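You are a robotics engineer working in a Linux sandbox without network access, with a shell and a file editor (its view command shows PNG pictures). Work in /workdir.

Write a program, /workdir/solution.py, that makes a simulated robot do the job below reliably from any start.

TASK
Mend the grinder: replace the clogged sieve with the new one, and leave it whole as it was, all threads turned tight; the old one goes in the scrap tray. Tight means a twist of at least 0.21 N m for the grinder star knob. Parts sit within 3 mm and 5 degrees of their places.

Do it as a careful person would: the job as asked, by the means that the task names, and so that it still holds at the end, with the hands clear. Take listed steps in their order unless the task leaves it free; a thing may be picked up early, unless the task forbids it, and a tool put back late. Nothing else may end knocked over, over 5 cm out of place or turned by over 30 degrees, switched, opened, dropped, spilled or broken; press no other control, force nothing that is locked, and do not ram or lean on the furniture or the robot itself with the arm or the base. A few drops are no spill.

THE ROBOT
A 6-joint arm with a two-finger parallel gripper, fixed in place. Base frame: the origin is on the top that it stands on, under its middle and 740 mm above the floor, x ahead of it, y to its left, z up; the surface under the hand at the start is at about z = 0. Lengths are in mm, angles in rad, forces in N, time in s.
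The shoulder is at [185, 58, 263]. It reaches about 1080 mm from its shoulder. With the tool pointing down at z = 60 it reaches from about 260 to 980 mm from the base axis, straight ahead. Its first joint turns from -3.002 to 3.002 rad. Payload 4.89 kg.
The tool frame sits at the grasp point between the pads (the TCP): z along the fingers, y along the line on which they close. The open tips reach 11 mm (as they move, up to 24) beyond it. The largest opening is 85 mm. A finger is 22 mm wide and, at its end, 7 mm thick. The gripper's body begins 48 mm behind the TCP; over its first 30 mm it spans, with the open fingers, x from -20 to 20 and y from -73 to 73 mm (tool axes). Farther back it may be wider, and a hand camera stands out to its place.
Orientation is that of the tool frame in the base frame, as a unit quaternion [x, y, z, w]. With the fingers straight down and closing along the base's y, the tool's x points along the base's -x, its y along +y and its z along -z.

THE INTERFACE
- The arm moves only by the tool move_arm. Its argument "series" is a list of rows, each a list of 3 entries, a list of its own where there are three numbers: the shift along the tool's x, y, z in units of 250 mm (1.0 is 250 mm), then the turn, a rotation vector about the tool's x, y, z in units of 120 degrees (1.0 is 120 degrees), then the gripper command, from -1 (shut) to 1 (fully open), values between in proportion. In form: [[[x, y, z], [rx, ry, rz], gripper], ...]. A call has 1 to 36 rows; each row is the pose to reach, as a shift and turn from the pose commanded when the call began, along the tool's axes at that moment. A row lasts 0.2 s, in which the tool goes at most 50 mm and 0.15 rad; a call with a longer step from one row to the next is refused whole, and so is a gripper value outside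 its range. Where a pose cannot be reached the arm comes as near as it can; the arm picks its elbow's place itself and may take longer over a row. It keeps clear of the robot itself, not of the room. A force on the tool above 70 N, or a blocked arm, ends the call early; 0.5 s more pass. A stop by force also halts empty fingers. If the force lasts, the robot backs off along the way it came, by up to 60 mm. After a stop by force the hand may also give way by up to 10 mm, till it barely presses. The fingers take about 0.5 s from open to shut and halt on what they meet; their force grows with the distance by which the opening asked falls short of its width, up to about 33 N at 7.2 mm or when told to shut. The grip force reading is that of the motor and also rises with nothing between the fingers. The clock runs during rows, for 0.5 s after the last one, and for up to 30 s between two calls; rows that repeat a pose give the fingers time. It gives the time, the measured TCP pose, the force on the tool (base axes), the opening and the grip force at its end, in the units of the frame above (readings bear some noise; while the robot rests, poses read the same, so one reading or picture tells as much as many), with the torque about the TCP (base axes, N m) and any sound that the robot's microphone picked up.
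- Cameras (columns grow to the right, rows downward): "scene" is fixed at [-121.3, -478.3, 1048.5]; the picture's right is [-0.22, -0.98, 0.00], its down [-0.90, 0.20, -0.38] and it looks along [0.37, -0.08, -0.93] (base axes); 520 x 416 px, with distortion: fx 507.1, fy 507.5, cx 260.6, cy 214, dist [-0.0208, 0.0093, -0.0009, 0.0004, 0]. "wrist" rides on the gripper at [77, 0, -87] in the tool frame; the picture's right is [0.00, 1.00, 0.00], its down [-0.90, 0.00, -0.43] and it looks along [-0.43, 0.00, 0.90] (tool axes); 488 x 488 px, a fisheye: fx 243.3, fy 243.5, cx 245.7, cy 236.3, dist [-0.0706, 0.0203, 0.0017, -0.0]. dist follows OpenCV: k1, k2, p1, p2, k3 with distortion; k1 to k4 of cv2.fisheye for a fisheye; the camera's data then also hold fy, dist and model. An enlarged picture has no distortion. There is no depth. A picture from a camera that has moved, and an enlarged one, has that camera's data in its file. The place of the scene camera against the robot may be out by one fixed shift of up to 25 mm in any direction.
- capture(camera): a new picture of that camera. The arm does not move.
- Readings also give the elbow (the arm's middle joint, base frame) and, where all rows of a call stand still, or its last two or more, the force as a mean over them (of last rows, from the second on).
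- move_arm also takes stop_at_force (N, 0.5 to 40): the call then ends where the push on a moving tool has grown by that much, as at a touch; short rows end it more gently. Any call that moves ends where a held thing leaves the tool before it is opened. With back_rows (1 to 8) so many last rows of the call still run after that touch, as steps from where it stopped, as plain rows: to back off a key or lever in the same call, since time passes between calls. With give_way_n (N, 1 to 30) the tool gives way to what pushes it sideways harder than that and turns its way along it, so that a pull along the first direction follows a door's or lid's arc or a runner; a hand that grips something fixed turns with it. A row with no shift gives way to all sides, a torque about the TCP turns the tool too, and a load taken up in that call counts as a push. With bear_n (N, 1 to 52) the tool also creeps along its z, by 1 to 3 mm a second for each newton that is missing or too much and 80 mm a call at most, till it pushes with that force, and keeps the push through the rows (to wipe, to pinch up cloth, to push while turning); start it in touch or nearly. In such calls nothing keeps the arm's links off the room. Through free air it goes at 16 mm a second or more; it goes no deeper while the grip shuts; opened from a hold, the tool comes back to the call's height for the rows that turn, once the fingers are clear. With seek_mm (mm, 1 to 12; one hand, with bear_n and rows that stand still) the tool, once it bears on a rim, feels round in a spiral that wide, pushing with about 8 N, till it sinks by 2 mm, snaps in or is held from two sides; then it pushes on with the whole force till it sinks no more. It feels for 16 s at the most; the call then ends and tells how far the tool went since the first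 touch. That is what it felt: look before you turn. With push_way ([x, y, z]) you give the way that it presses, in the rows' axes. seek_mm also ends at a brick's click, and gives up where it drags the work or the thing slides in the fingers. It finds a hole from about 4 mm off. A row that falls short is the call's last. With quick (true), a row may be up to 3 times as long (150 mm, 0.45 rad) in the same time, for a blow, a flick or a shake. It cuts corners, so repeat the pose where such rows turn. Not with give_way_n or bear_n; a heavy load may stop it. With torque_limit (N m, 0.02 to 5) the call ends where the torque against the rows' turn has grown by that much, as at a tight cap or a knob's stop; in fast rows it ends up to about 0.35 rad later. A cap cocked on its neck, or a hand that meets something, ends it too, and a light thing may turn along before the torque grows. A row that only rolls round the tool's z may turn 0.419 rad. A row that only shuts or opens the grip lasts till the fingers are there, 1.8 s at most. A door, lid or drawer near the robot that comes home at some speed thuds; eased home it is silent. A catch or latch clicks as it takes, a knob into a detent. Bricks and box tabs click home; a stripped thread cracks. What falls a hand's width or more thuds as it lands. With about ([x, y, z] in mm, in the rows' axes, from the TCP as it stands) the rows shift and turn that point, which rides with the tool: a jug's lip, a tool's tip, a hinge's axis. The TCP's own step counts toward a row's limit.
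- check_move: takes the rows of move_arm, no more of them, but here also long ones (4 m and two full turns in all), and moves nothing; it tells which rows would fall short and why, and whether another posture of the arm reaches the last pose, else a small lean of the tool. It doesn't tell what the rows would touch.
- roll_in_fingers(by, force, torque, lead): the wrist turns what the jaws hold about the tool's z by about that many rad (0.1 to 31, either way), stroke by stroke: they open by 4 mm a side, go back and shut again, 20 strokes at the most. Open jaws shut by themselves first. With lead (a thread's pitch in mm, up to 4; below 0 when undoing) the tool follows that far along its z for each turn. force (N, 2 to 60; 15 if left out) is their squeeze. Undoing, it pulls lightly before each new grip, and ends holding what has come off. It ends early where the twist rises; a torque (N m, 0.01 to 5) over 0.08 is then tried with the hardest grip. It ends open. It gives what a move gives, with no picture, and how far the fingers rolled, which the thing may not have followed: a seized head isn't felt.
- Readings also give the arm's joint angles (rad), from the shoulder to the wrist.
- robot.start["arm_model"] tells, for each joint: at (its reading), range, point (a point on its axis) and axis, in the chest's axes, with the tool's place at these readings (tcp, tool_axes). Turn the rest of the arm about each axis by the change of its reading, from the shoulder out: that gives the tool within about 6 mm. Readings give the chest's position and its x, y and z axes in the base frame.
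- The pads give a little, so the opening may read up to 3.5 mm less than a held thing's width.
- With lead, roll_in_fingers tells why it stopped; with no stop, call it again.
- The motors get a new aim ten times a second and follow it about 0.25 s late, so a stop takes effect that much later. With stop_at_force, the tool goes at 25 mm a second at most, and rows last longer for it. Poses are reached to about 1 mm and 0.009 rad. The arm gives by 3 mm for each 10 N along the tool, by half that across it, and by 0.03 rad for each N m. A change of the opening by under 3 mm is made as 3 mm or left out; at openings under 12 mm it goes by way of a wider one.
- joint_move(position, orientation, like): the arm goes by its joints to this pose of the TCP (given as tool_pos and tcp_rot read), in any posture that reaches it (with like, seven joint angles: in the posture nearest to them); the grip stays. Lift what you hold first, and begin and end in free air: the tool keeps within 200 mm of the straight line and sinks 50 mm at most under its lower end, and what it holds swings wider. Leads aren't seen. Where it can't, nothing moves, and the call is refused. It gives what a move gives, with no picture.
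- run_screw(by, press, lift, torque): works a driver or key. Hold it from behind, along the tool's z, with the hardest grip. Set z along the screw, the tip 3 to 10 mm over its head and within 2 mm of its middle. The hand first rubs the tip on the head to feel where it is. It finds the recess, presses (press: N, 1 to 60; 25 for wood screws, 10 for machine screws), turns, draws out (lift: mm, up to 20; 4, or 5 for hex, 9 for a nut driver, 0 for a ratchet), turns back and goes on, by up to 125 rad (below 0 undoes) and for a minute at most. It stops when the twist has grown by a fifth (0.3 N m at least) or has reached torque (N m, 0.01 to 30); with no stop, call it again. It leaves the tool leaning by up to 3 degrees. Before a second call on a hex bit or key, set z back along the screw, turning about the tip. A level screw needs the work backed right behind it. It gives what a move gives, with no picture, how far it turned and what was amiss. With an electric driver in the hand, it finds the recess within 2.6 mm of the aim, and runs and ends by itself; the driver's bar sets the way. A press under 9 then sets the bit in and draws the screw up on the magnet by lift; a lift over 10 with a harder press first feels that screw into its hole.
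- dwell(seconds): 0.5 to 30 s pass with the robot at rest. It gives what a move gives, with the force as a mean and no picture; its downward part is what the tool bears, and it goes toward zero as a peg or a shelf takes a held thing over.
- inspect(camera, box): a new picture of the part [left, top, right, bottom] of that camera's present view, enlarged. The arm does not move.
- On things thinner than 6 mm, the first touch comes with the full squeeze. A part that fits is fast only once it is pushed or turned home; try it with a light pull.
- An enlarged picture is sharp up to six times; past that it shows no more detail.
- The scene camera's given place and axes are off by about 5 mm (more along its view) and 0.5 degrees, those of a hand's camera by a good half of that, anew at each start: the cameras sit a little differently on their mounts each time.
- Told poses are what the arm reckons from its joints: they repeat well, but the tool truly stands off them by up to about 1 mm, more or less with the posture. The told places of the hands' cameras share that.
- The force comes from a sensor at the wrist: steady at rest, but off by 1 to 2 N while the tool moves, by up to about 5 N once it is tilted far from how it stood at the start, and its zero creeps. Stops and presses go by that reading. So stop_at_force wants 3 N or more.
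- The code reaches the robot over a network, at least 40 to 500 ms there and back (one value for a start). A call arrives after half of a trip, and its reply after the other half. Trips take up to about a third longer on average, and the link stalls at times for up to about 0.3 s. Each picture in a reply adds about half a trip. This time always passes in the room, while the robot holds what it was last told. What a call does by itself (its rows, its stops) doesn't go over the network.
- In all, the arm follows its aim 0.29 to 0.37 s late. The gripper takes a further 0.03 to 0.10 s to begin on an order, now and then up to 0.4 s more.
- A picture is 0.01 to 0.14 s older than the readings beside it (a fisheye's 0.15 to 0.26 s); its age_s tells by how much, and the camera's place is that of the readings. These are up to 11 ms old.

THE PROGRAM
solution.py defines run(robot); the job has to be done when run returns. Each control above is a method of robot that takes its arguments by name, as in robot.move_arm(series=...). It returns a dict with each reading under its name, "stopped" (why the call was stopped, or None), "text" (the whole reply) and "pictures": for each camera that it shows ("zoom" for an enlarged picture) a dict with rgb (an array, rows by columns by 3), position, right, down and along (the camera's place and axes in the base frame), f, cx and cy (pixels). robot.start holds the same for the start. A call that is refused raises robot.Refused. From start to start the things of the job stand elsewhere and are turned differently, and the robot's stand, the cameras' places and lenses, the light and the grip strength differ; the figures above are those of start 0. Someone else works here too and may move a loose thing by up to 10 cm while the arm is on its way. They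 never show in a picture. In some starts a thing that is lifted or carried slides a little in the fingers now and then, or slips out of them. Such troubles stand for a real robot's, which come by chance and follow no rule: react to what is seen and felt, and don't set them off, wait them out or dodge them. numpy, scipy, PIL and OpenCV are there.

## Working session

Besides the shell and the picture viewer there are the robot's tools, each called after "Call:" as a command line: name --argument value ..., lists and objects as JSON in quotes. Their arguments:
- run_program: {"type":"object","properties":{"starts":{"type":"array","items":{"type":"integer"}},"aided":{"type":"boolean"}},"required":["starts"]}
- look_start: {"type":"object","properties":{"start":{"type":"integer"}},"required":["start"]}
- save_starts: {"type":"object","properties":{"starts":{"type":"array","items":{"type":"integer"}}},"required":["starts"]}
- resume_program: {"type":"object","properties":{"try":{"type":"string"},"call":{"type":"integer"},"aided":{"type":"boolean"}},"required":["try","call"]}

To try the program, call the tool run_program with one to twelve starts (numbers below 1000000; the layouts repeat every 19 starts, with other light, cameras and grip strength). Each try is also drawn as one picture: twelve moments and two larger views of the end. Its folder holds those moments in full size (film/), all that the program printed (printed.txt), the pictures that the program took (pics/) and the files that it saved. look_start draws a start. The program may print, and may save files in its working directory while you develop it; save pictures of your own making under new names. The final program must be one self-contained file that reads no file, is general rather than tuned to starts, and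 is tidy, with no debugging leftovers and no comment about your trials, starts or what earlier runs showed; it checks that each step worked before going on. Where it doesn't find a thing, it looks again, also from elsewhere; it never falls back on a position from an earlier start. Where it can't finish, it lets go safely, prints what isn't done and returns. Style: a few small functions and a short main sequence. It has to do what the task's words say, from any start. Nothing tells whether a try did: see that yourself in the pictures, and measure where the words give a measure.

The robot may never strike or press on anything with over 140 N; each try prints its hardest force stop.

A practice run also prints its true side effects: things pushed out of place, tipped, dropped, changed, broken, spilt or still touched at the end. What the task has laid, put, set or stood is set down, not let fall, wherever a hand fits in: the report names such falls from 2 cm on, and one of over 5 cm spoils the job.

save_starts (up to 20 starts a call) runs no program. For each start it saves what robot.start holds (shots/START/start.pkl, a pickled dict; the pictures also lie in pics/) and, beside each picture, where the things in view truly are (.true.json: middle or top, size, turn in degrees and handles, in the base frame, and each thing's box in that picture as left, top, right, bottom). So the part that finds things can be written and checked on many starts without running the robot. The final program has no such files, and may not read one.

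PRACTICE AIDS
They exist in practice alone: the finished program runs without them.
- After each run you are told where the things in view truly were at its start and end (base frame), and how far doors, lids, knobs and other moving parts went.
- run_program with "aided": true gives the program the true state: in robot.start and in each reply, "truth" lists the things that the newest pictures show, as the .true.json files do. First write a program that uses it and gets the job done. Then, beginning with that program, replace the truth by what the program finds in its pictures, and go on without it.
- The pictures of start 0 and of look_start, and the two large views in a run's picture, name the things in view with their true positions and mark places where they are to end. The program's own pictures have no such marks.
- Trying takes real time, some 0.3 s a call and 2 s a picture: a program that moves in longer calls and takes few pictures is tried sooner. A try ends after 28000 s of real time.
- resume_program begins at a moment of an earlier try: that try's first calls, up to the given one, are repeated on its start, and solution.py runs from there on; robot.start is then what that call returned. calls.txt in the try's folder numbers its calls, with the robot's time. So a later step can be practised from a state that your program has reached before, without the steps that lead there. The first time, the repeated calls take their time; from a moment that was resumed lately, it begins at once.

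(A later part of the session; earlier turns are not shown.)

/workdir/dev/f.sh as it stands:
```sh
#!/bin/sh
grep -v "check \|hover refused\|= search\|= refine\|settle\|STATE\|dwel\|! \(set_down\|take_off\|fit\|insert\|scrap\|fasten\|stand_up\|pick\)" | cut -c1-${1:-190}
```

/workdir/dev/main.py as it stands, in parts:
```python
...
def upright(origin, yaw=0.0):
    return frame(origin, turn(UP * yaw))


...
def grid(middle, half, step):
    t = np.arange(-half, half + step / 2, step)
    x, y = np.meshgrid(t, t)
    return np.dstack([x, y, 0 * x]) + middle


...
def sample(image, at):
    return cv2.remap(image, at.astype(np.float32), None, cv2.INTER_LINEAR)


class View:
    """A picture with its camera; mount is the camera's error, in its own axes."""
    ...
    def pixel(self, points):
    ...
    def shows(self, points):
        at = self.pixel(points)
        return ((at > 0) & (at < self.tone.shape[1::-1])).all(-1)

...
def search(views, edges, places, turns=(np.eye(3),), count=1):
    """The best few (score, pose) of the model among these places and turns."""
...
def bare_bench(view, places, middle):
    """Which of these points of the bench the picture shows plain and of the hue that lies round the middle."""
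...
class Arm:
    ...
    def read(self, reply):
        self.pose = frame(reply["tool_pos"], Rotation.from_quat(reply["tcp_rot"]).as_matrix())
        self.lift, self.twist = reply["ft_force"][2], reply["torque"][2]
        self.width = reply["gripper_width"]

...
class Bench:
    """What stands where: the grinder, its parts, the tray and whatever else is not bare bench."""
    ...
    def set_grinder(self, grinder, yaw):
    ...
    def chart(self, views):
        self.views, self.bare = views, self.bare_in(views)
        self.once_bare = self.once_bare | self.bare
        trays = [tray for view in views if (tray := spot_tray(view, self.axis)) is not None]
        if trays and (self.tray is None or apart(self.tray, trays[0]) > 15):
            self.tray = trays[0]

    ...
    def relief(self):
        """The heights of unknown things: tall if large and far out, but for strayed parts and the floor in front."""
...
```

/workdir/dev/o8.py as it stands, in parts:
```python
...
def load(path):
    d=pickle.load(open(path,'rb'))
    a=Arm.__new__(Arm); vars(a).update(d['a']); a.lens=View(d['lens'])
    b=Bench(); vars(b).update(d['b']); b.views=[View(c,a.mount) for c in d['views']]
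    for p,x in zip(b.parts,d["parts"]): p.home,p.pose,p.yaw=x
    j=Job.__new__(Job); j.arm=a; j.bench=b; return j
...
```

```bash
cd /workdir; awk '/> fasten  star knob 3/,/> tighten/' runs/035_start130/log.txt | sh dev/f.sh 190 | head -80
```

```text
 2064.4 > fasten  star knob 3@<122.9 -699.8 0.7 y-51.1 l0.0>
 2064.4  > fit  star knob 3@<122.9 -699.8 0.7 y-51.1 l0.0>
 2064.4   > survey 
 2068.0    #804 move  p[271.9, -559.6, 235.1] F[0.6, 0.7, 0.4] T0.00 w85.3  
 2089.6   > locate  star knob 3@<122.9 -699.8 0.7 y-51.1 l0.0>
 2089.6    > examine  star knob 3@<122.9 -699.8 0.7 y-51.1 l0.0>
 2097.2    = examine  -> False
 2097.2    > hunt  star knob 3@<122.9 -699.8 0.7 y-51.1 l0.0>
 2097.2     > survey 
 2123.9     > examine  star knob 3@<122.9 -699.8 0.7 y-51.1 l0.0> <180.8 -674.1 0.0 y-51.1 l0.0>
 2143.1     = examine  -> False
 2143.1     > examine  star knob 3@<122.9 -699.8 0.7 y-51.1 l0.0> <231.8 -779.1 4.0 y-33.1 l0.0>
 2150.4     = examine  -> False
 2150.4     > examine  star knob 3@<122.9 -699.8 0.7 y-51.1 l0.0> <336.8 -452.1 0.0 y-51.1 l0.0>
 2158.7     = examine  -> False
 2158.7     > scrutinize  star knob 3@<122.9 -699.8 0.7 y-51.1 l0.0> [180.787, -674.114, 10.5]
 2190.8      = spot_lying [v108 v109 v110] -> [0.63 <171.3 -663.8 5.5 y102.7 l45.5>] (14s)
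 2190.8     = scrutinize  -> [0.63 <171.3 -663.8 5.5 y102.7 l45.5>]
 2190.8     > scrutinize  star knob 3@<122.9 -699.8 0.7 y-51.1 l0.0> [231.787, -779.114, 14.5]
 2236.7      = spot_lying [v111 v112 v113] -> [0.43 <210.8 -764.0 6.3 y-3.2 l72.6>] (14s)
 2236.7     = scrutinize  -> [0.43 <210.8 -764.0 6.3 y-3.2 l72.6>]
 2236.7     > scrutinize  star knob 3@<122.9 -699.8 0.7 y-51.1 l0.0> [336.787, -452.114, 10.5]
 2270.0      #889 move {'stop_at_force': 8} p[337.1, -452.3, 329.9] F[0.0, 0.2, 0.6] T0.01 w85.3  
 2275.1      #890 move {'stop_at_force': 8} p[337.1, -452.6, 234.9] F[-0.2, 0.3, 1.2] T0.03 w85.3  
 2282.6      #894 move {'stop_at_force': 8} p[336.9, -452.3, 330.1] F[0.5, 0.6, 0.7] T0.01 w85.3  
 2286.2      #895 move {'stop_at_force': 8} p[336.9, -452.0, 275.9] F[0.7, 0.3, 1.7] T0.03 w85.3  
 2286.2      = spot_lying [v114 v115 v116] -> [0.47 <310.9 -429.0 25.4 y-76.0 l91.6>] (13s)
 2286.2     = scrutinize  -> [0.47 <310.9 -429.0 25.4 y-76.0 l91.6>]
 2286.2   > stand_up  star knob 3@<171.3 -663.8 5.5 y102.7 l45.5>
 2286.2    > tip  star knob 3@<171.3 -663.8 5.5 y102.7 l45.5>
 2286.2     > toppled_grip  star knob 3@<171.3 -663.8 5.5 y102.7 l45.5>
 2286.2     = toppled_grip  -> [<178.4 -671.4 31.7 y-83.2 l0.0> 30]
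 2286.2     > righting_place  star knob 3@<171.3 -663.8 5.5 y102.7 l45.5>
 2286.2     = righting_place  -> [[11.787, -730.114, 0.0] -0.08]
 2322.0     #913 move  p[177.2, -671.3, 110.0] F[1.0, 0.2, 1.6] T0.03 w41.6  
 2324.0     #914 move {'stop_at_force': 8} p[177.3, -671.2, 92.0] F[0.4, 0.1, 0.8] T0.01 w41.6  
 2328.9     #916 move {'stop_at_force': 6} p[178.0, -672.3, 46.2] F[0.4, 0.1, 1.5] T0.02 w41.6 stopped in row 2: the force on the tool changed by as much a 
 2328.9    ! tip Mishap: the fingers met something above the star knob 3
 2328.9 > recover 
 2328.9  > let_go 
 2330.7   #917 move  p[178.2, -672.4, 46.1] F[0.6, 0.0, 1.6] T0.03 w49.7  
 2334.4  #919 move {'stop_at_force': 20} p[178.6, -671.8, 96.2] F[0.7, 0.5, 0.7] T0.00 w49.7  
 2336.1  #920 move  p[178.6, -671.8, 96.2] F[0.7, 0.4, 0.6] T0.00 w85.3  
 2336.1 > fasten  star knob 3@<171.3 -663.8 5.5 y102.7 l45.5>
 2336.1  > fit  star knob 3@<171.3 -663.8 5.5 y102.7 l45.5>
 2336.1   > survey 
 2362.3   > locate  star knob 3@<171.3 -663.8 5.5 y102.7 l45.5>
 2362.3    > examine  star knob 3@<171.3 -663.8 5.5 y102.7 l45.5>
 2362.3    = examine  -> False
 2362.3    > hunt  star knob 3@<171.3 -663.8 5.5 y102.7 l45.5>
 2362.3     > survey 
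 2387.3     > examine  star knob 3@<171.3 -663.8 5.5 y102.7 l45.5> <177.8 -671.1 0.0 y102.7 l0.0>
 2406.8     = examine  -> False
 2406.8     > examine  star knob 3@<171.3 -663.8 5.5 y102.7 l45.5> <231.8 -779.1 4.0 y120.7 l0.0>
 2414.1     = examine  -> False
 2414.1     > examine  star knob 3@<171.3 -663.8 5.5 y102.7 l45.5> <345.8 -407.1 0.0 y102.7 l0.0>
 2414.1     = examine  -> False
 2414.1     > scrutinize  star knob 3@<171.3 -663.8 5.5 y102.7 l45.5> [177.787, -671.114, 10.5]
 2446.7      = spot_lying [v125 v126 v127] -> [0.60 <171.3 -663.9 6.1 y39.9 l45.7>] (16s)
 2446.7     = scrutinize  -> [0.60 <171.3 -663.9 6.1 y39.9 l45.7>]
 2446.7     > scrutinize  star knob 3@<171.3 -663.8 5.5 y102.7 l45.5> [231.787, -779.114, 14.5]
 2494.3      = spot_lying [v128 v129 v130] -> [0.44 <212.0 -764.6 7.1 y-7.6 l73.5>] (13s)
 2494.3     = scrutinize  -> [0.44 <212.0 -764.6 7.1 y-7.6 l73.5>]
 2494.3     > scrutinize  star knob 3@<171.3 -663.8 5.5 y102.7 l45.5> [345.787, -407.114, 10.5]
 2527.4      #997 move {'stop_at_force': 8} p[304.7, -450.4, 329.7] F[0.5, 0.3, 1.6] T0.01 w85.3  
 2528.9      #998 move {'stop_at_force': 8} p[304.4, -450.4, 326.3] F[0.7, 0.2, 1.5] T0.03 w85.3  
 2538.3      = spot_lying [v131 v132 v133] -> [0.42 <300.4 -384.1 20.4 y-91.9 l84.2>] (15s)
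 2538.3     = scrutinize  -> [0.42 <300.4 -384.1 20.4 y-91.9 l84.2>]
 2538.3   > stand_up  star knob 3@<171.3 -663.9 6.1 y39.9 l45.7>
 2538.3    > tip  star knob 3@<171.3 -663.9 6.1 y39.9 l45.7>
 2538.3     > toppled_grip  star knob 3@<171.3 -663.9 6.1 y39.9 l45.7>
 2538.3     = toppled_grip  -> [<178.4 -671.5 32.3 y-83.2 l0.0> 30]
 2538.3     > righting_place  star knob 3@<171.3 -663.9 6.1 y39.9 l45.7>
 2538.3     = righting_place  -> [[11.787, -730.114, 0.0] -0.08]
 2575.9     #1021 move  p[178.0, -671.3, 109.3] F[0.6, -0.1, 1.4] T0.01 w41.6  
 2577.9     #1022 move {'stop_at_force': 8} p[178.1, -671.0, 92.3] F[0.5, 0.2, 1.9] T0.03 w41.6  
 2584.7     #1025 move {'stop_at_force': 6} p[178.1, -673.4, 36.2] F[0.3, 0.2, 1.3] T0.02 w41.6 stopped in row 3: the force on the tool changed by as much a 
 2584.7     > grip  star knob 3@<171.3 -663.9 6.1 y39.9 l45.7>
 2586.4      #1026 move  p[178.2, -673.4, 36.3] F[0.7, 0.2, 1.3] T0.02 w33.2  
 2588.9     #1027 move {'stop_at_force': 20} p[178.1, -673.6, 66.0] F[0.5, 0.4, 0.8] T0.00 w33.2  
```

```bash
cd /workdir; grep -n -A3 "> examine  feed throat\|> measure_hold  feed throat" runs/035_start135/log.txt | grep "refine" | cut -c1-140; python3 - <<'E'
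import re,pickle,cv2,numpy as np
L=open('/workdir/runs/035_start135/log.txt').read().split('\n')
vs=[]
for i,l in enumerate(L):
    if '> examine  feed throat' in l or '> measure_hold  feed throat' in l:
        for m in L[i:i+8]:
            r=re.search(r'refine \[v(\d+)',m)
            if r: vs.append(int(r.group(1))); break
ims=[cv2.resize(pickle.load(open('/workdir/runs/035_start135/v%03d.pkl'%v,'rb'))['pictures']['p']['rgb'][...,::-1],(420,420)) for v in vs[:6]]
while len(ims)<6: ims.append(0*ims[0])
cv2.imwrite('/workdir/dev/a.png',np.vstack([np.hstack(ims[:3]),np.hstack(ims[3:])]))
E
```

```text
215-  764.4    = refine [v40] -> [0.98 <610.0 152.5 110.4 y0.0 l0.0>] (0s)
225-  792.8    = refine [v44] -> [0.98 <610.3 152.6 110.4 y0.0 l0.0>] (0s)
257-  873.8      = refine [v51] -> [0.99 <637.3 7.4 0.3 y44.6 l0.0>] (0s)
338- 1062.1    = refine [v71] -> [0.98 <637.4 7.2 0.6 y44.6 l0.0>] (0s)
355- 1081.1    = refine [v72] -> [0.63 <611.3 153.0 130.0 y-0.4 l0.6>] (0s)
366- 1098.9    = refine [v73] -> [0.97 <611.4 152.6 110.5 y0.0 l0.0>] (0s)
```

View /workdir/dev/a.png

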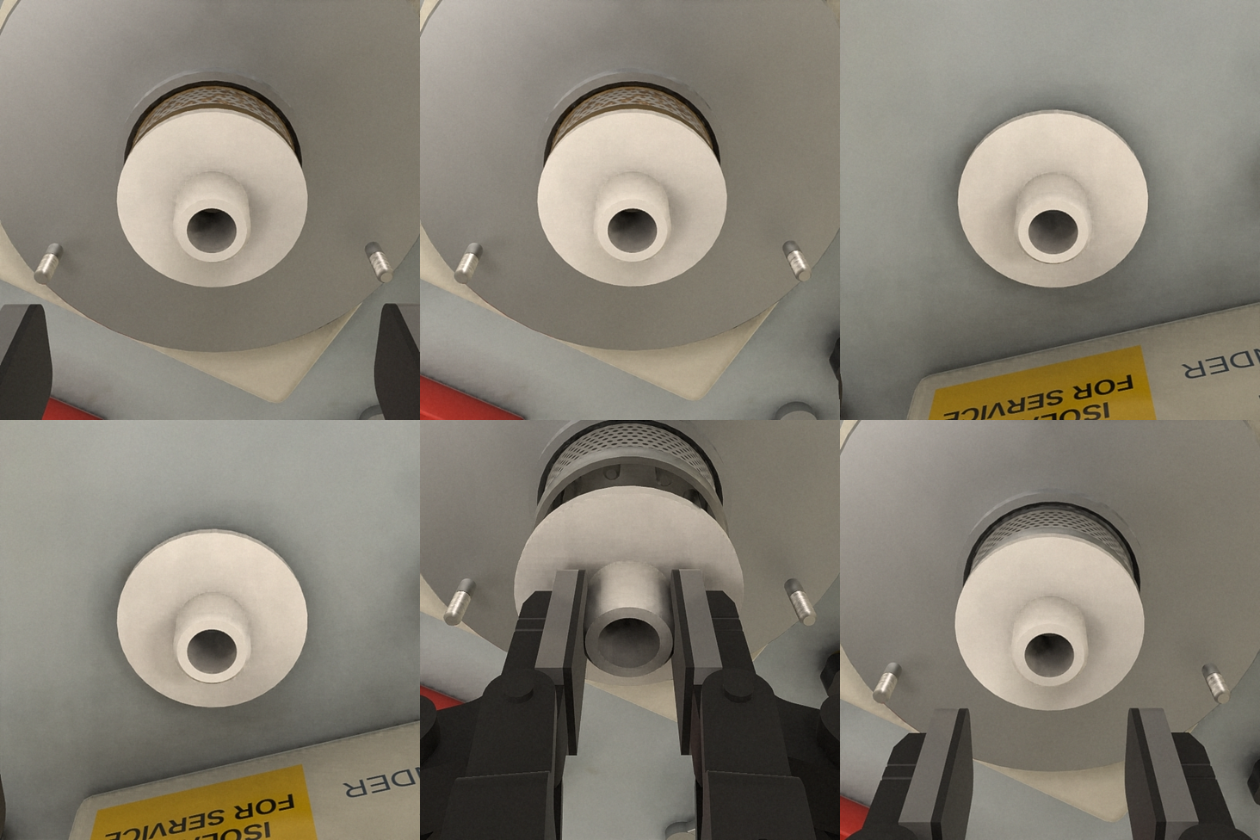

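Call:
run_program --starts '[136,137,138,139,140,141,142,143,144,145,146,147]'

```text
start 136: the program ran to its end; ended at 2012 s after 897 calls; force stops 0; side effects: none; picture: runs/041_start136/film.png
truly, at the start (base frame, mm): new sieve middle [256.0, -263.0, 17.0], turned 65.0 degrees; feed throat middle [203.0, -510.0, 124.0], turned -90.0 degrees; grinder cover middle [218.0, -510.0, 128.0], turned -90.0 degrees; grinder star knob middle [273.0, -510.0, 101.0], turned -90.0 degrees; grinder star knob middle [168.0, -449.0, 101.0], turned -90.0 degrees; grinder star knob middle [168.0, -571.0, 101.0], turned -90.0 degrees; scrap tray top [198.0, -770.0, 4.0], turned -90.0 degrees; leaflet middle [464.0, -193.0, 133.0], turned -81.0 degrees; test strip box middle [528.0, 370.0, 50.0], turned -83.0 degrees
truly, at the end (base frame, mm): feed throat middle [203.0, -510.0, 124.0], turned -94.0 degrees; grinder cover middle [218.0, -510.0, 128.0], turned -90.0 degrees; grinder star knob middle [273.0, -510.0, 100.0], turned -22.0 degrees; grinder star knob middle [168.0, -571.0, 100.0], turned 2.0 degrees; clogged sieve middle [197.0, -770.0, 21.0], turned -90.0 degrees; scrap tray top [198.0, -770.0, 4.0], turned -90.0 degrees; scrap tray middle [198.0, -770.0, 14.0], turned -90.0 degrees
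1054 #511 pick the feed throat is not in the fingers
The grinder is mended.
end 2012.0 calls 897 real 814

start 137: the program ran to its end; ended at 1882 s after 834 calls; force stops 0; side effects: none; picture: runs/041_start137/film.png
truly, at the start (base frame, mm): new sieve middle [221.0, -400.0, 17.0], turned 174.0 degrees; feed throat middle [253.0, -610.0, 124.0], turned -90.0 degrees; grinder cover middle [268.0, -610.0, 128.0], turned -90.0 degrees; grinder star knob middle [323.0, -610.0, 101.0], turned -90.0 degrees; grinder star knob middle [218.0, -549.0, 101.0], turned -90.0 degrees; grinder star knob middle [218.0, -671.0, 101.0], turned -90.0 degrees; scrap tray top [248.0, -870.0, 4.0], turned -90.0 degrees; leaflet middle [535.0, -351.0, 133.0], turned -91.0 degrees
truly, at the end (base frame, mm): feed throat middle [253.0, -610.0, 124.0], turned -90.0 degrees; grinder cover middle [269.0, -610.0, 128.0], turned -90.0 degrees; grinder star knob middle [323.0, -610.0, 100.0], turned -26.0 degrees; grinder star knob middle [218.0, -549.0, 100.0], turned -165.0 degrees; grinder star knob middle [218.0, -671.0, 100.0], turned -18.0 degrees; clogged sieve middle [247.0, -871.0, 21.0], turned -90.0 degrees; scrap tray top [248.0, -870.0, 4.0], turned -90.0 degrees; scrap tray middle [248.0, -870.0, 14.0], turned -90.0 degrees
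The grinder is mended.
end 1881.8 calls 834 real 718

start 138: the program ran to its end; ended at 1915 s after 818 calls; force stops 0; side effects: none; picture: runs/041_start138/film.png
truly, at the start (base frame, mm): new sieve middle [292.0, -298.0, 17.0], turned -119.0 degrees; feed throat middle [253.0, -610.0, 124.0], turned -90.0 degrees; grinder cover middle [268.0, -610.0, 128.0], turned -90.0 degrees; grinder star knob middle [323.0, -610.0, 101.0], turned -90.0 degrees; grinder star knob middle [218.0, -549.0, 101.0], turned -90.0 degrees; grinder star knob middle [218.0, -671.0, 101.0], turned -90.0 degrees; scrap tray top [248.0, -870.0, 4.0], turned -90.0 degrees
truly, at the end (base frame, mm): feed throat middle [253.0, -611.0, 124.0], turned -91.0 degrees; grinder cover middle [268.0, -611.0, 128.0], turned -90.0 degrees; grinder star knob middle [218.0, -549.0, 100.0], turned 89.0 degrees; grinder star knob middle [218.0, -671.0, 100.0], turned -129.0 degrees; clogged sieve middle [247.0, -869.0, 21.0], turned -90.0 degrees; scrap tray top [248.0, -870.0, 4.0], turned -90.0 degrees; scrap tray middle [248.0, -870.0, 14.0], turned -90.0 degrees; leaflet middle [513.0, -439.0, 133.0], turned -90.0 degrees
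The grinder is mended.
end 1914.7 calls 818 real 717

start 139: the program ran to its end; ended at 1809 s after 802 calls; force stops 0; side effects: none; picture: runs/041_start139/film.png
truly, at the start (base frame, mm): new sieve middle [234.0, -371.0, 17.0], turned -105.0 degrees; feed throat middle [540.0, -323.0, 124.0], turned -45.0 degrees; grinder cover middle [550.0, -313.0, 128.0], turned -45.0 degrees; grinder star knob middle [589.0, -274.0, 101.0], turned -45.0 degrees; grinder star knob middle [472.0, -305.0, 101.0], turned -45.0 degrees; grinder star knob middle [558.0, -391.0, 101.0], turned -45.0 degrees; scrap tray top [720.0, -511.0, 4.0], turned -45.0 degrees; scrap tray middle [720.0, -511.0, 14.0], turned -45.0 degrees; leaflet middle [521.0, 44.0, 133.0], turned -45.0 degrees
truly, at the end (base frame, mm): feed throat middle [539.0, -324.0, 124.0], turned -45.0 degrees; grinder cover middle [550.0, -313.0, 128.0], turned -45.0 degrees; grinder star knob middle [589.0, -274.0, 100.0], turned 9.0 degrees; grinder star knob middle [472.0, -305.0, 100.0], turned 24.0 degrees; grinder star knob middle [558.0, -391.0, 100.0], turned 98.0 degrees; clogged sieve middle [721.0, -511.0, 21.0], turned -45.0 degrees; scrap tray top [720.0, -511.0, 4.0], turned -45.0 degrees; scrap tray middle [720.0, -511.0, 14.0], turned -45.0 degrees
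The grinder is mended.
end 1809.3 calls 802 real 697

start 140: the program ran to its end; ended at 2015 s after 810 calls; force stops 0; side effects: none; picture: runs/041_start140/film.png
truly, at the start (base frame, mm): new sieve middle [385.0, -624.0, 17.0], turned 53.0 degrees; feed throat middle [203.0, -560.0, 124.0], turned -90.0 degrees; grinder cover middle [218.0, -560.0, 128.0], turned -90.0 degrees; grinder star knob middle [273.0, -560.0, 101.0], turned -90.0 degrees; grinder star knob middle [168.0, -499.0, 101.0], turned -90.0 degrees; grinder star knob middle [168.0, -621.0, 101.0], turned -90.0 degrees; scrap tray top [198.0, -820.0, 4.0], turned -90.0 degrees
truly, at the end (base frame, mm): feed throat middle [203.0, -560.0, 124.0], turned -90.0 degrees; grinder cover middle [218.0, -560.0, 128.0], turned -90.0 degrees; grinder star knob middle [273.0, -560.0, 100.0], turned -28.0 degrees; grinder star knob middle [168.0, -499.0, 100.0], turned -61.0 degrees; grinder star knob middle [168.0, -621.0, 100.0], turned 15.0 degrees; clogged sieve middle [196.0, -819.0, 21.0], turned -90.0 degrees; scrap tray top [198.0, -820.0, 4.0], turned -90.0 degrees; scrap tray middle [198.0, -820.0, 14.0], turned -90.0 degrees
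The grinder is mended.
end 2014.4 calls 810 real 737

start 141: the program ran to its end; ended at 1925 s after 824 calls; force stops 0; side effects: none; picture: runs/041_start141/film.png
truly, at the start (base frame, mm): new sieve middle [279.0, -405.0, 17.0], turned 109.0 degrees; feed throat middle [253.0, -610.0, 124.0], turned -90.0 degrees; grinder cover middle [268.0, -610.0, 128.0], turned -90.0 degrees; grinder star knob middle [323.0, -610.0, 101.0], turned -90.0 degrees; grinder star knob middle [218.0, -549.0, 101.0], turned -90.0 degrees; grinder star knob middle [218.0, -671.0, 101.0], turned -90.0 degrees; scrap tray top [248.0, -870.0, 4.0], turned -90.0 degrees; leaflet middle [542.0, -397.0, 133.0], turned -89.0 degrees
truly, at the end (base frame, mm): feed throat middle [253.0, -610.0, 124.0], turned -90.0 degrees; grinder cover middle [268.0, -610.0, 128.0], turned -90.0 degrees; grinder star knob middle [218.0, -549.0, 100.0], turned -73.0 degrees; grinder star knob middle [218.0, -671.0, 100.0], turned -48.0 degrees; clogged sieve middle [248.0, -870.0, 21.0], turned -90.0 degrees; scrap tray top [248.0, -870.0, 4.0], turned -90.0 degrees; scrap tray middle [248.0, -870.0, 14.0], turned -90.0 degrees
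The grinder is mended.
end 1924.6 calls 824 real 774

start 142: the program ran to its end; ended at 2063 s after 889 calls; force stops 0; side effects: none; picture: runs/041_start142/film.png
truly, at the start (base frame, mm): new sieve middle [441.0, -191.0, 17.0], turned 76.0 degrees; feed throat middle [610.0, -252.0, 124.0], turned -45.0 degrees; grinder cover middle [621.0, -242.0, 128.0], turned -45.0 degrees; grinder star knob middle [660.0, -203.0, 101.0], turned -45.0 degrees; grinder star knob middle [543.0, -234.0, 101.0], turned -45.0 degrees; grinder star knob middle [628.0, -320.0, 101.0], turned -45.0 degrees; scrap tray top [791.0, -440.0, 4.0], turned -45.0 degrees; leaflet middle [476.0, 104.0, 133.0], turned -45.0 degrees
truly, at the end (base frame, mm): feed throat middle [610.0, -252.0, 124.0], turned -45.0 degrees; grinder cover middle [621.0, -242.0, 128.0], turned -45.0 degrees; grinder star knob middle [660.0, -203.0, 100.0], turned -53.0 degrees; grinder star knob middle [543.0, -234.0, 100.0], turned 135.0 degrees; grinder star knob middle [628.0, -320.0, 100.0], turned 132.0 degrees; clogged sieve middle [789.0, -440.0, 21.0], turned -45.0 degrees; scrap tray top [791.0, -440.0, 4.0], turned -45.0 degrees; scrap tray middle [791.0, -440.0, 14.0], turned -45.0 degrees
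1048 #490 pick the feed throat is not in the fingers
The grinder is mended.
end 2062.6 calls 889 real 858

start 143: the program ran to its end; ended at 1848 s after 788 calls; force stops 0; side effects: none; picture: runs/041_start143/film.png
truly, at the start (base frame, mm): new sieve middle [307.0, -420.0, 17.0], turned -101.0 degrees; feed throat middle [253.0, -560.0, 124.0], turned -90.0 degrees; grinder cover middle [268.0, -560.0, 128.0], turned -90.0 degrees; grinder star knob middle [323.0, -560.0, 101.0], turned -90.0 degrees; grinder star knob middle [218.0, -499.0, 101.0], turned -90.0 degrees; grinder star knob middle [218.0, -621.0, 101.0], turned -90.0 degrees; scrap tray top [248.0, -820.0, 4.0], turned -90.0 degrees
truly, at the end (base frame, mm): feed throat middle [253.0, -560.0, 124.0], turned -90.0 degrees; grinder cover middle [268.0, -559.0, 128.0], turned -90.0 degrees; grinder star knob middle [323.0, -560.0, 100.0], turned 135.0 degrees; grinder star knob middle [218.0, -621.0, 100.0], turned -98.0 degrees; clogged sieve middle [247.0, -821.0, 21.0], turned -90.0 degrees; scrap tray top [248.0, -820.0, 4.0], turned -90.0 degrees; scrap tray middle [248.0, -820.0, 14.0], turned -90.0 degrees
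The grinder is mended.
end 1847.5 calls 788 real 690

start 144: the program ran to its end; ended at 1817 s after 824 calls; force stops 0; side effects: none; picture: runs/041_start144/film.png
truly, at the start (base frame, mm): new sieve middle [394.0, -642.0, 17.0], turned 118.0 degrees; grinder cover middle [218.0, -560.0, 128.0], turned -90.0 degrees; grinder star knob middle [273.0, -560.0, 101.0], turned -90.0 degrees; grinder star knob middle [168.0, -499.0, 101.0], turned -90.0 degrees; grinder star knob middle [168.0, -621.0, 101.0], turned -90.0 degrees; scrap tray top [198.0, -820.0, 4.0], turned -90.0 degrees
truly, at the end (base frame, mm): feed throat middle [203.0, -560.0, 124.0], turned -91.0 degrees; grinder cover middle [218.0, -561.0, 128.0], turned -90.0 degrees; grinder star knob middle [273.0, -560.0, 100.0], turned 41.0 degrees; grinder star knob middle [168.0, -499.0, 100.0], turned -17.0 degrees; grinder star knob middle [168.0, -621.0, 100.0], turned 50.0 degrees; clogged sieve middle [197.0, -822.0, 21.0], turned -90.0 degrees; scrap tray top [198.0, -820.0, 4.0], turned -90.0 degrees; scrap tray middle [198.0, -820.0, 14.0], turned -90.0 degrees
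The grinder is mended.
end 1816.6 calls 824 real 699

start 145: the program ran to its end; ended at 1934 s after 815 calls; force stops 0; side effects: none; picture: runs/041_start145/film.png
truly, at the start (base frame, mm): new sieve middle [424.0, -346.0, 17.0], turned 0.0 degrees; grinder cover middle [550.0, -242.0, 128.0], turned -45.0 degrees; grinder star knob middle [589.0, -203.0, 101.0], turned -45.0 degrees; grinder star knob middle [472.0, -234.0, 101.0], turned -45.0 degrees; grinder star knob middle [558.0, -320.0, 101.0], turned -45.0 degrees; scrap tray top [720.0, -440.0, 4.0], turned -45.0 degrees
truly, at the end (base frame, mm): feed throat middle [540.0, -252.0, 124.0], turned -49.0 degrees; grinder cover middle [550.0, -241.0, 128.0], turned -45.0 degrees; grinder star knob middle [589.0, -203.0, 100.0], turned -7.0 degrees; grinder star knob middle [472.0, -234.0, 100.0], turned -48.0 degrees; grinder star knob middle [558.0, -320.0, 100.0], turned 112.0 degrees; clogged sieve middle [721.0, -440.0, 21.0], turned -45.0 degrees; scrap tray top [720.0, -440.0, 4.0], turned -45.0 degrees; scrap tray middle [720.0, -440.0, 14.0], turned -45.0 degrees
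The grinder is mended.
end 1934.0 calls 815 real 739

start 146: the program ran to its end; ended at 1664 s after 568 calls; force stops 0; side effects: none; picture: runs/041_start146/film.png
truly, at the start (base frame, mm): new sieve middle [438.0, -609.0, 17.0], turned -25.0 degrees; feed throat middle [203.0, -560.0, 124.0], turned -90.0 degrees; grinder cover middle [218.0, -560.0, 128.0], turned -90.0 degrees; grinder star knob middle [273.0, -560.0, 101.0], turned -90.0 degrees; grinder star knob middle [168.0, -499.0, 101.0], turned -90.0 degrees; grinder star knob middle [168.0, -621.0, 101.0], turned -90.0 degrees; scrap tray top [198.0, -820.0, 4.0], turned -90.0 degrees; leaflet middle [341.0, -244.0, 133.0], turned -102.0 degrees
truly, at the end (base frame, mm): new sieve middle [438.0, -609.0, 17.0], turned -25.0 degrees; feed throat middle [203.0, -560.0, 124.0], turned -90.0 degrees; grinder cover middle [218.0, -560.0, 128.0], turned -90.0 degrees; grinder star knob middle [273.0, -560.0, 101.0], turned -90.0 degrees; grinder star knob middle [168.0, -499.0, 101.0], turned -90.0 degrees; grinder star knob middle [168.0, -621.0, 101.0], turned -90.0 degrees; scrap tray top [198.0, -820.0, 4.0], turned -90.0 degrees; scrap tray middle [198.0, -820.0, 14.0], turned -90.0 degrees; leaflet middle [341.0, -244.0, 133.0], turned -102.0 degrees
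1644 #565 hunt the new sieve was not found
Stopped because the new sieve was not found. Not done: take off the star knob 1; take off the star knob 2; take off the star knob 3; take off the cover; take off the feed throat; scrap the clogged sieve; fit the new sieve; fit the feed throat; fit the cover; fasten the star knob 1; fasten the star knob 2; fasten the star knob 3
end 1663.7 calls 568 real 878

start 147: the program ran to its end; ended at 2061 s after 798 calls; force stops 0; side effects: none; picture: runs/041_start147/film.png
truly, at the start (base frame, mm): new sieve middle [506.0, -494.0, 17.0], turned 96.0 degrees; feed throat middle [540.0, -252.0, 124.0], turned -45.0 degrees; grinder cover middle [550.0, -242.0, 128.0], turned -45.0 degrees; grinder star knob middle [589.0, -203.0, 101.0], turned -45.0 degrees; grinder star knob middle [472.0, -234.0, 101.0], turned -45.0 degrees; grinder star knob middle [558.0, -320.0, 101.0], turned -45.0 degrees; scrap tray top [720.0, -440.0, 4.0], turned -45.0 degrees
truly, at the end (base frame, mm): feed throat middle [540.0, -252.0, 124.0], turned -46.0 degrees; grinder cover middle [550.0, -242.0, 128.0], turned -45.0 degrees; grinder star knob middle [589.0, -203.0, 100.0], turned -28.0 degrees; grinder star knob middle [472.0, -234.0, 100.0], turned -24.0 degrees; grinder star knob middle [558.0, -320.0, 100.0], turned 100.0 degrees; clogged sieve middle [719.0, -442.0, 21.0], turned -45.0 degrees; scrap tray top [720.0, -440.0, 4.0], turned -45.0 degrees; scrap tray middle [720.0, -440.0, 14.0], turned -45.0 degrees
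The grinder is mended.
end 2061.0 calls 798 real 727
```

```bash
cd /workdir; grep -v "check " runs/041_start146/log.txt | cut -c1-250 | sed -n 1,90p
```

```text
    0.0 > measure 
    0.0  > sight_grinder 
    0.0   = spot_grinder v2 -> [[0.52 <206.0 -562.0 0.0 y-90.0 l0.0>] [0.36 <212.0 -549.0 0.0 y-80.0 l0.0>] [0.25 <-262.0 -450.0 0.0 y85.0 l0.0>] [0.25 <339.0 0.0 0.0 y105.0 l0.0>] [0.23 <447.0 -185.0 0.0 y-5.0 l0.0>] [0.23 <371.0 247.0 0.0 y-155.0 l
    4.9   #3 move  p[232.3, -462.7, 380.4] F[0.1, 0.1, -0.4] T0.01 w85.2  
    9.4   = spot_grinder v3 -> [[0.49 <200.0 -555.0 0.0 y-90.0 l0.0>] [0.25 <219.0 -359.0 0.0 y-10.0 l0.0>] [0.25 <166.0 -716.0 0.0 y90.0 l0.0>] [0.23 <201.0 -523.0 0.0 y5.0 l0.0>] [0.20 <186.0 -526.0 0.0 y-100.0 l0.0>] [0.20 <427.0 -762.0 0.0 y85.0 
   17.5   = spot_grinder v4 -> [[0.49 <202.0 -561.0 0.0 y-90.0 l0.0>] [0.37 <210.0 -559.0 0.0 y0.0 l0.0>] [0.30 <212.0 -553.0 0.0 y-80.0 l0.0>] [0.25 <206.0 -547.0 0.0 y95.0 l0.0>] [0.20 <232.0 -543.0 0.0 y175.0 l0.0>] [0.19 <234.0 -529.0 0.0 y65.0 l
   17.5  = sight_grinder  -> <202.0 -561.0 0.0 y-90.0 l0.0>
   60.2  = calibrate [v5 v6 v7 v8 v9 v10] -> [0.46 <201.7 -560.7 0.0 y-90.2 l0.0> [0.149, 1.246, -10.906, 0.002, 0.004, 0.002]] (1s)
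   60.2 > hunt  new sieve@<201.7 -560.7 82.0 y-90.2 l0.0>
   60.2  > survey 
   86.4  = search [v13 v12 v11] -> [[0.65 <435.7 -611.7 0.0 y-90.2 l0.0>] [0.39 <420.7 -611.7 0.0 y-90.2 l0.0>] [0.39 <195.7 -554.7 110.0 y-90.2 l0.0>]] (2s)
   86.4  > examine  new sieve@<201.7 -560.7 82.0 y-90.2 l0.0> <435.7 -611.7 0.0 y-90.2 l0.0>
   86.4   hover refused <435.7 -611.7 95.0 y135.0 l0.0>
   86.4  = examine  -> False
   86.4  > examine  new sieve@<201.7 -560.7 82.0 y-90.2 l0.0> <420.7 -611.7 0.0 y-90.2 l0.0>
   86.4   hover refused <420.7 -611.7 95.0 y135.0 l0.0>
   86.4  = examine  -> False
   86.4  > examine  new sieve@<201.7 -560.7 82.0 y-90.2 l0.0> <195.7 -554.7 110.0 y-90.2 l0.0>
   96.1   = search [v14] -> [[0.13 <197.3 -549.9 110.0 y-90.2 l0.0>]] (0s)
   96.1   = refine [v14] -> [0.07 <196.9 -550.7 109.6 y-90.2 l0.0>] (0s)
   96.1  = examine  -> False
   96.1  > scrutinize  new sieve@<201.7 -560.7 82.0 y-90.2 l0.0> [435.66, -611.663, 17.0]
   96.1   hover refused <435.7 -611.7 141.0 y-9.5 l0.0>
   96.1   hover refused <377.0 -598.9 171.0 y-13.8 l0.0>
  105.3   hover refused <435.7 -611.7 141.0 y110.8 l0.0>
  112.6   #62 move {'stop_at_force': 8} p[377.8, -598.8, 329.9] F[0.0, 0.4, 0.4] T0.00 w85.2  
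  117.7   #63 move {'stop_at_force': 8} p[377.3, -598.7, 235.3] F[-0.4, 0.5, 0.2] T0.02 w85.2  
  117.7   hover refused <435.7 -611.7 141.0 y-128.9 l0.0>
  125.2   #67 move {'stop_at_force': 8} p[377.4, -599.3, 329.3] F[-0.1, 0.8, 0.4] T0.01 w85.2  
  130.2   #68 move {'stop_at_force': 8} p[377.5, -599.6, 235.1] F[0.1, 0.9, 0.7] T0.01 w85.2  
  130.2   = spot_lying [v15 v16 v17] -> [0.80 <435.7 -610.3 36.6 y2.5 l0.7>] (12s)
  130.2   > examine  new sieve@<201.7 -560.7 82.0 y-90.2 l0.0> <435.3 -610.3 2.6 y-90.2 l0.0>
  130.2    hover refused <435.3 -610.3 97.6 y135.0 l0.0>
  130.2   = examine  -> False
  130.2  = scrutinize  -> [0.00 <201.7 -560.7 82.0 y-90.2 l0.0>]
  130.2  > scrutinize  new sieve@<201.7 -560.7 82.0 y-90.2 l0.0> [420.66, -611.663, 17.0]
  130.2   hover refused <420.7 -611.7 141.0 y-10.7 l0.0>
  130.2   hover refused <362.2 -598.1 171.0 y-15.0 l0.0>
  152.6   #72 move {'stop_at_force': 8} p[303.7, -584.6, 329.9] F[0.1, 0.4, 0.3] T0.01 w85.2  
  158.0   #73 move {'stop_at_force': 8} p[303.6, -584.1, 227.4] F[0.2, 0.4, 0.7] T0.02 w85.2  
  158.0   hover refused <420.7 -611.7 141.0 y109.7 l0.0>
  165.4   #77 move {'stop_at_force': 8} p[362.4, -598.2, 330.0] F[0.0, 1.1, 0.1] T0.02 w85.2  
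  170.5   #78 move {'stop_at_force': 8} p[362.3, -598.3, 235.3] F[0.0, 0.5, 0.2] T0.04 w85.2  
  170.5   hover refused <420.7 -611.7 141.0 y-130.0 l0.0>
  178.0   #82 move {'stop_at_force': 8} p[362.3, -598.2, 329.8] F[0.2, 0.6, 0.0] T0.01 w85.2  
  183.1   #83 move {'stop_at_force': 8} p[362.2, -598.1, 235.0] F[0.6, 0.4, 0.0] T0.02 w85.2  
  183.1   = spot_lying [v18 v19 v20] -> [0.92 <435.9 -610.1 1.0 y-174.8 l0.6>] (13s)
  183.1   > examine  new sieve@<201.7 -560.7 82.0 y-90.2 l0.0> <435.9 -610.1 1.0 y-90.2 l0.0>
  183.1    hover refused <435.9 -610.1 96.0 y125.0 l0.0>
  183.1   = examine  -> False
  183.1  = scrutinize  -> [0.00 <201.7 -560.7 82.0 y-90.2 l0.0>]
  183.1  > scrutinize  new sieve@<201.7 -560.7 82.0 y-90.2 l0.0> [195.66, -554.663, 127.0]
  225.7   = spot_lying [v21 v22 v23] -> [0.41 <205.2 -558.7 138.6 y-140.7 l7.5>] (25s)
  225.7  = scrutinize  -> [0.41 <205.2 -558.7 138.6 y-140.7 l7.5>]
  279.1  = search [v24 v25 v26] -> [[0.49 <435.7 -608.7 0.0 y-90.2 l0.0>] [0.30 <417.7 -611.7 0.0 y-90.2 l0.0>] [0.29 <351.7 -449.7 0.0 y-90.2 l0.0>]] (1s)
  279.1  > examine  new sieve@<201.7 -560.7 82.0 y-90.2 l0.0> <435.7 -608.7 0.0 y-90.2 l0.0>
  279.1   hover refused <435.7 -608.7 95.0 y135.0 l0.0>
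  279.1  = examine  -> False
  279.1  > examine  new sieve@<201.7 -560.7 82.0 y-90.2 l0.0> <417.7 -611.7 0.0 y-90.2 l0.0>
  279.1   hover refused <417.7 -611.7 95.0 y120.0 l0.0>
  279.1  = examine  -> False
  279.1  > examine  new sieve@<201.7 -560.7 82.0 y-90.2 l0.0> <351.7 -449.7 0.0 y-90.2 l0.0>
  292.4   #117 move {'stop_at_force': 8} p[352.3, -450.5, 329.9] F[-0.4, 1.0, -0.2] T-0.01 w85.2  
  297.5   #118 move {'stop_at_force': 8} p[352.2, -450.2, 234.8] F[0.0, 0.7, 0.6] T-0.01 w85.2  
  297.5   = search [v27] -> [[0.08 <363.7 -450.5 0.0 y-90.2 l0.0>]] (0s)
  297.5   = refine [v27] -> [0.06 <363.6 -450.6 -1.0 y-90.2 l0.0>] (0s)
  297.5  = examine  -> False
  297.5  > scrutinize  new sieve@<201.7 -560.7 82.0 y-90.2 l0.0> [435.66, -608.663, 17.0]
  297.5   hover refused <435.7 -608.7 141.0 y-9.4 l0.0>
  297.5   hover refused <376.9 -596.6 171.0 y-13.8 l0.0>
  307.6   #122 move {'stop_at_force': 8} p[318.6, -584.5, 330.0] F[0.0, 1.2, 0.5] T-0.02 w85.2  
  311.6   #123 move {'stop_at_force': 8} p[318.7, -584.7, 263.1] F[-0.1, 0.6, 1.0] T0.01 w85.2  
  311.6   hover refused <435.7 -608.7 141.0 y110.9 l0.0>
  318.8   #127 move {'stop_at_force': 8} p[377.0, -596.9, 329.6] F[-0.2, 0.7, 0.6] T0.00 w85.2  
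  323.9   #128 move {'stop_at_force': 8} p[376.7, -596.6, 234.9] F[0.0, 0.4, 0.9] T0.00 w85.2  
  323.9   hover refused <435.7 -608.7 141.0 y-128.8 l0.0>
  331.6   #132 move {'stop_at_force': 8} p[377.0, -596.8, 329.3] F[0.5, 0.8, 0.6] T-0.01 w85.2  
  336.7   #133 move {'stop_at_force': 8} p[377.1, -596.5, 235.1] F[0.4, 0.7, 1.0] T0.00 w85.2  
  336.7   = spot_lying [v28 v29 v30] -> [0.89 <435.7 -610.1 1.8 y85.2 l0.8>] (13s)
  336.7   > examine  new sieve@<201.7 -560.7 82.0 y-90.2 l0.0> <435.7 -610.1 1.8 y-90.2 l0.0>
  336.7    hover refused <435.7 -610.1 96.8 y125.0 l0.0>
  336.7   = examine  -> False
  336.7  = scrutinize  -> [0.00 <201.7 -560.7 82.0 y-90.2 l0.0>]
  336.7  > scrutinize  new sieve@<201.7 -560.7 82.0 y-90.2 l0.0> [417.66, -611.663, 17.0]
  336.7   hover refused <417.7 -611.7 141.0 y-10.9 l0.0>
  336.7   hover refused <359.3 -597.9 171.0 y-15.3 l0.0>
  360.0   #137 move {'stop_at_force': 8} p[301.0, -584.3, 330.7] F[0.3, 0.3, 0.4] T-0.01 w85.2  
  365.4   #138 move {'stop_at_force': 8} p[300.9, -584.6, 226.2] F[0.1, 0.8, 0.5] T0.01 w85.2  
  365.4   hover refused <417.7 -611.7 141.0 y109.4 l0.0>
  373.1   #142 move {'stop_at_force': 8} p[358.9, -597.2, 329.9] F[-0.2, 0.7, 0.1] T-0.01 w85.2  
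```

```bash
cd /workdir/dev; cat o13.py; cat > o26.py <<'E'
import sys,pickle,re,glob
from main import *
def bench_of(run):
    L=open(f'../runs/{run}/log.txt').read()
    m=re.search(r'= calibrate .*?-> \[[\d.]+ <(\S+) (\S+) \S+ y(\S+) l',L); g=upright([float(m[1]),float(m[2]),0],np.radians(float(m[3])))
    ids=[int(x) for x in re.search(r'= search \[v(\d+) v(\d+) v(\d+)\]',L).groups()]
    vs=[]
    for i in ids:
        d=pickle.load(open(f'../runs/{run}/v{i:03d}.pkl','rb')); vs.append(View(d['pictures']['p'],d['mount']))
    b=Bench(); b.set_grinder(g,0); b.chart(vs); return b,vs
if __name__=='__main__':
    rows=[]
    for run in sys.argv[1:]:
        b,vs=bench_of(run); r=b.relief()
        ims=[cv2.resize(v.camera['rgb'][...,::-1],(402,402)) for v in vs]
        top=[np.uint8(cv2.remap(v.camera['rgb'][...,::-1].copy(),v.pixel(grid(b.axis,500,2.49)).astype(np.float32),None,1))[::-1] for v in vs]
        bare=[np.uint8(bare_bench(v,b.places,b.axis))[::-1] for v in vs]
        top=[cv2.resize(t,(402,402)) for t in top]
        for t,m in zip(top,bare):
            m=cv2.resize(m,(402,402),interpolation=0); t[m>0,1]=np.minimum(255,t[m>0,1].astype(int)+45)
        R=cv2.resize(cv2.applyColorMap(np.uint8(np.clip(r,0,400)*255/400),cv2.COLORMAP_JET)[::-1],(402,402),interpolation=0)
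        rows+=[np.hstack(top+[R])]+([np.hstack(ims+[0*R])] if len(sys.argv)<3 else [])
    cv2.imwrite('a.png',np.vstack(rows))
E
python3 o26.py 041_start146
```

```text
import sys,glob,pickle; sys.path.insert(0,'.')
from o8 import *
def plot(j,marks=()):
    b=j.bench; G=b.grinder
    P=grid(0,500,2)[::-1]@G[:3,:3].T+b.axis
    im=np.zeros((501,501,3),np.float32); n=np.zeros((501,501,1))+1e-9
    for v in b.views:
        s=v.shows(P)&(np.linalg.norm(v.pixel(P)-[245,236],axis=2)<270)
        s&=~(v.pixel(P)[...,1]>340)
        im+=sample(v.camera['rgb'].astype(np.float32),v.pixel(P))*s[...,None]; n+=s[...,None]
    im=np.ascontiguousarray(np.uint8(np.clip(im/n*1.2,0,255))[...,::-1])
    loc=lambda p:(((p-b.axis)@G[:3,:3])[:2]*[.5,-.5]+250).astype(int)
    for p in b.obstacles():
        q=loc(p); z=min(255,max(0,int(p[2]*0.7))); im[np.clip(q[1],0,500),np.clip(q[0],0,500)]=(255-z,60,z)
    q=loc(np.zeros(3)); cv2.circle(im,(int(q[0]),int(q[1])),150,(0,255,0),1)
    for m in marks:
        q=loc(m); cv2.circle(im,(int(q[0]),int(q[1])),41,(0,255,255),1)
    return im
if __name__=='__main__':
    ims=[]
    for r in sys.argv[2:]:
        fs=sorted(glob.glob(f'/workdir/runs/{r}/state*.pkl'),key=lambda f:int(f.split('state')[-1][:-4]))
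        j=load(fs[min(int(sys.argv[1]),len(fs)-1)]); im=plot(j); cv2.putText(im,r,(4,14),0,0.5,(0,255,255),1); ims.append(im)
    from mont import mont
    cv2.imwrite('a.png',mont(ims,3))
```

View /workdir/dev/a.png

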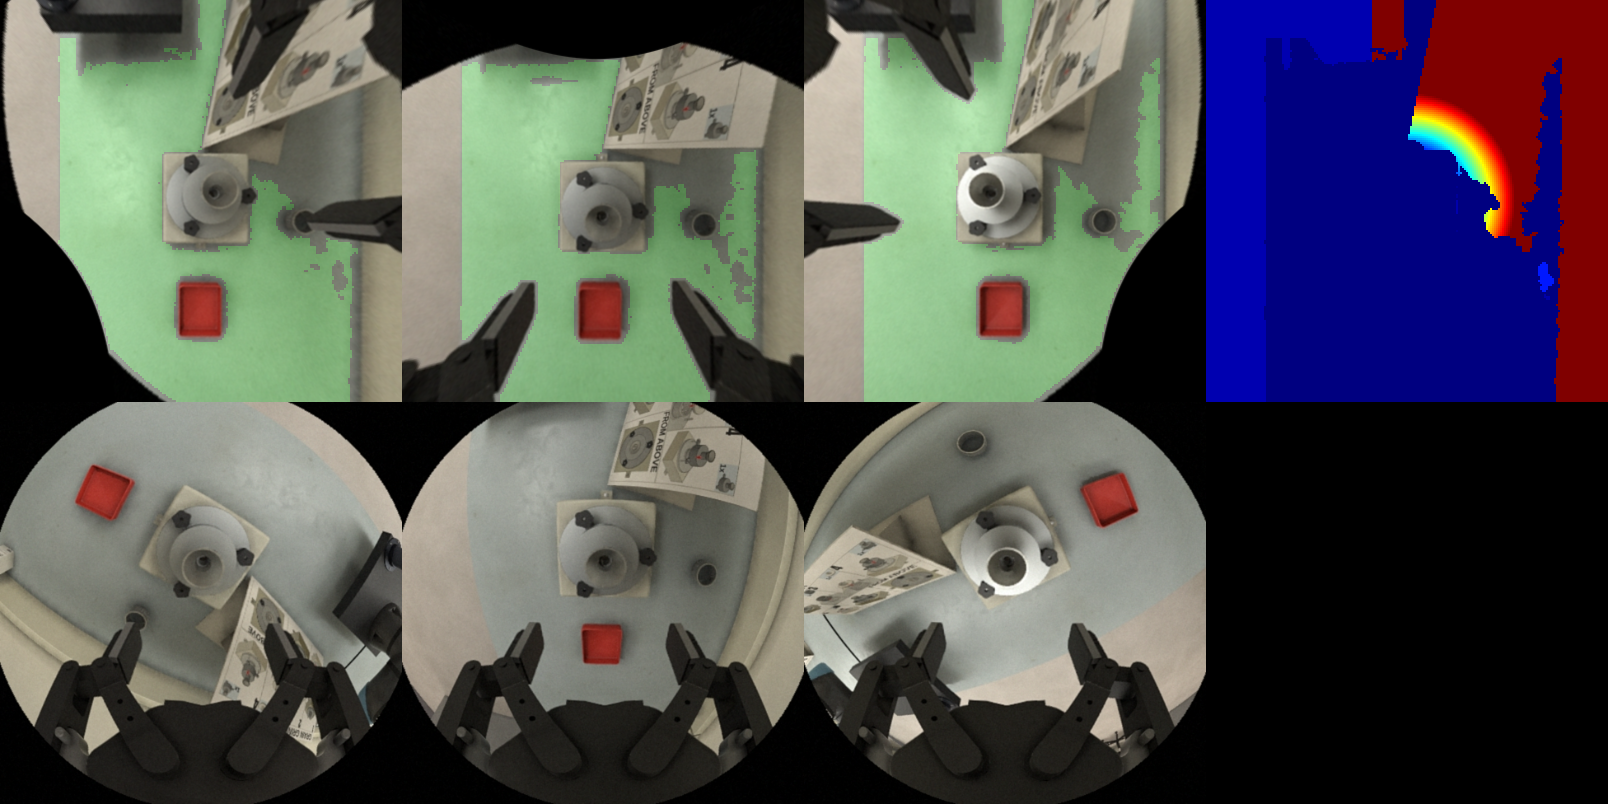

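```bash
cd /workdir/dev; cat > o27.py <<'E'
import sys,glob
from o26 import *
def maps(view,places,middle):
    at = view.pixel(places)
    tone = cv2.blur(sample(view.tone, at), (3, 3))
    light = tone.mean(2)
    hue = tone - light[..., None]
    around = (np.abs(np.linalg.norm(places - middle, axis=2) - 200) < 50) & view.shows(places)
    st=sample(view.steepness, at)
    plain = (st < 0.025) & (light > np.median(light[around]) - 0.7)
    return np.linalg.norm(hue - np.median(hue[around & plain], 0), axis=2), light-np.median(light[around]), st, hue - np.median(hue[around & plain], 0)
if __name__=='__main__':
    rows=[]
    J=lambda a,lo,hi:cv2.resize(cv2.applyColorMap(np.uint8(np.clip((a-lo)/(hi-lo),0,1)*255),cv2.COLORMAP_JET)[::-1],(320,320),interpolation=0)
    for run in sys.argv[1:]:
        b,vs=bench_of(run); v=vs[1]
        h,l,st,hv=maps(v,b.places,b.axis)
        top=cv2.resize(np.uint8(cv2.remap(v.camera['rgb'][...,::-1].copy(),v.pixel(grid(b.axis,500,2.49)).astype(np.float32),None,1))[::-1],(320,320))
        rows.append(np.hstack([top,J(h,0,0.12),J(l,-1,0.4),J(st,0,0.05),J(hv[...,0]-hv[...,2],-0.1,0.2)]))
    cv2.imwrite('a.png',np.vstack(rows))
E
python3 o27.py 041_start146 041_start140 041_start147; ls ../runs | grep -c start; ls ../runs/*/state*.pkl | cut -d/ -f3 | uniq | wc -l
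```

```text
186
109
```

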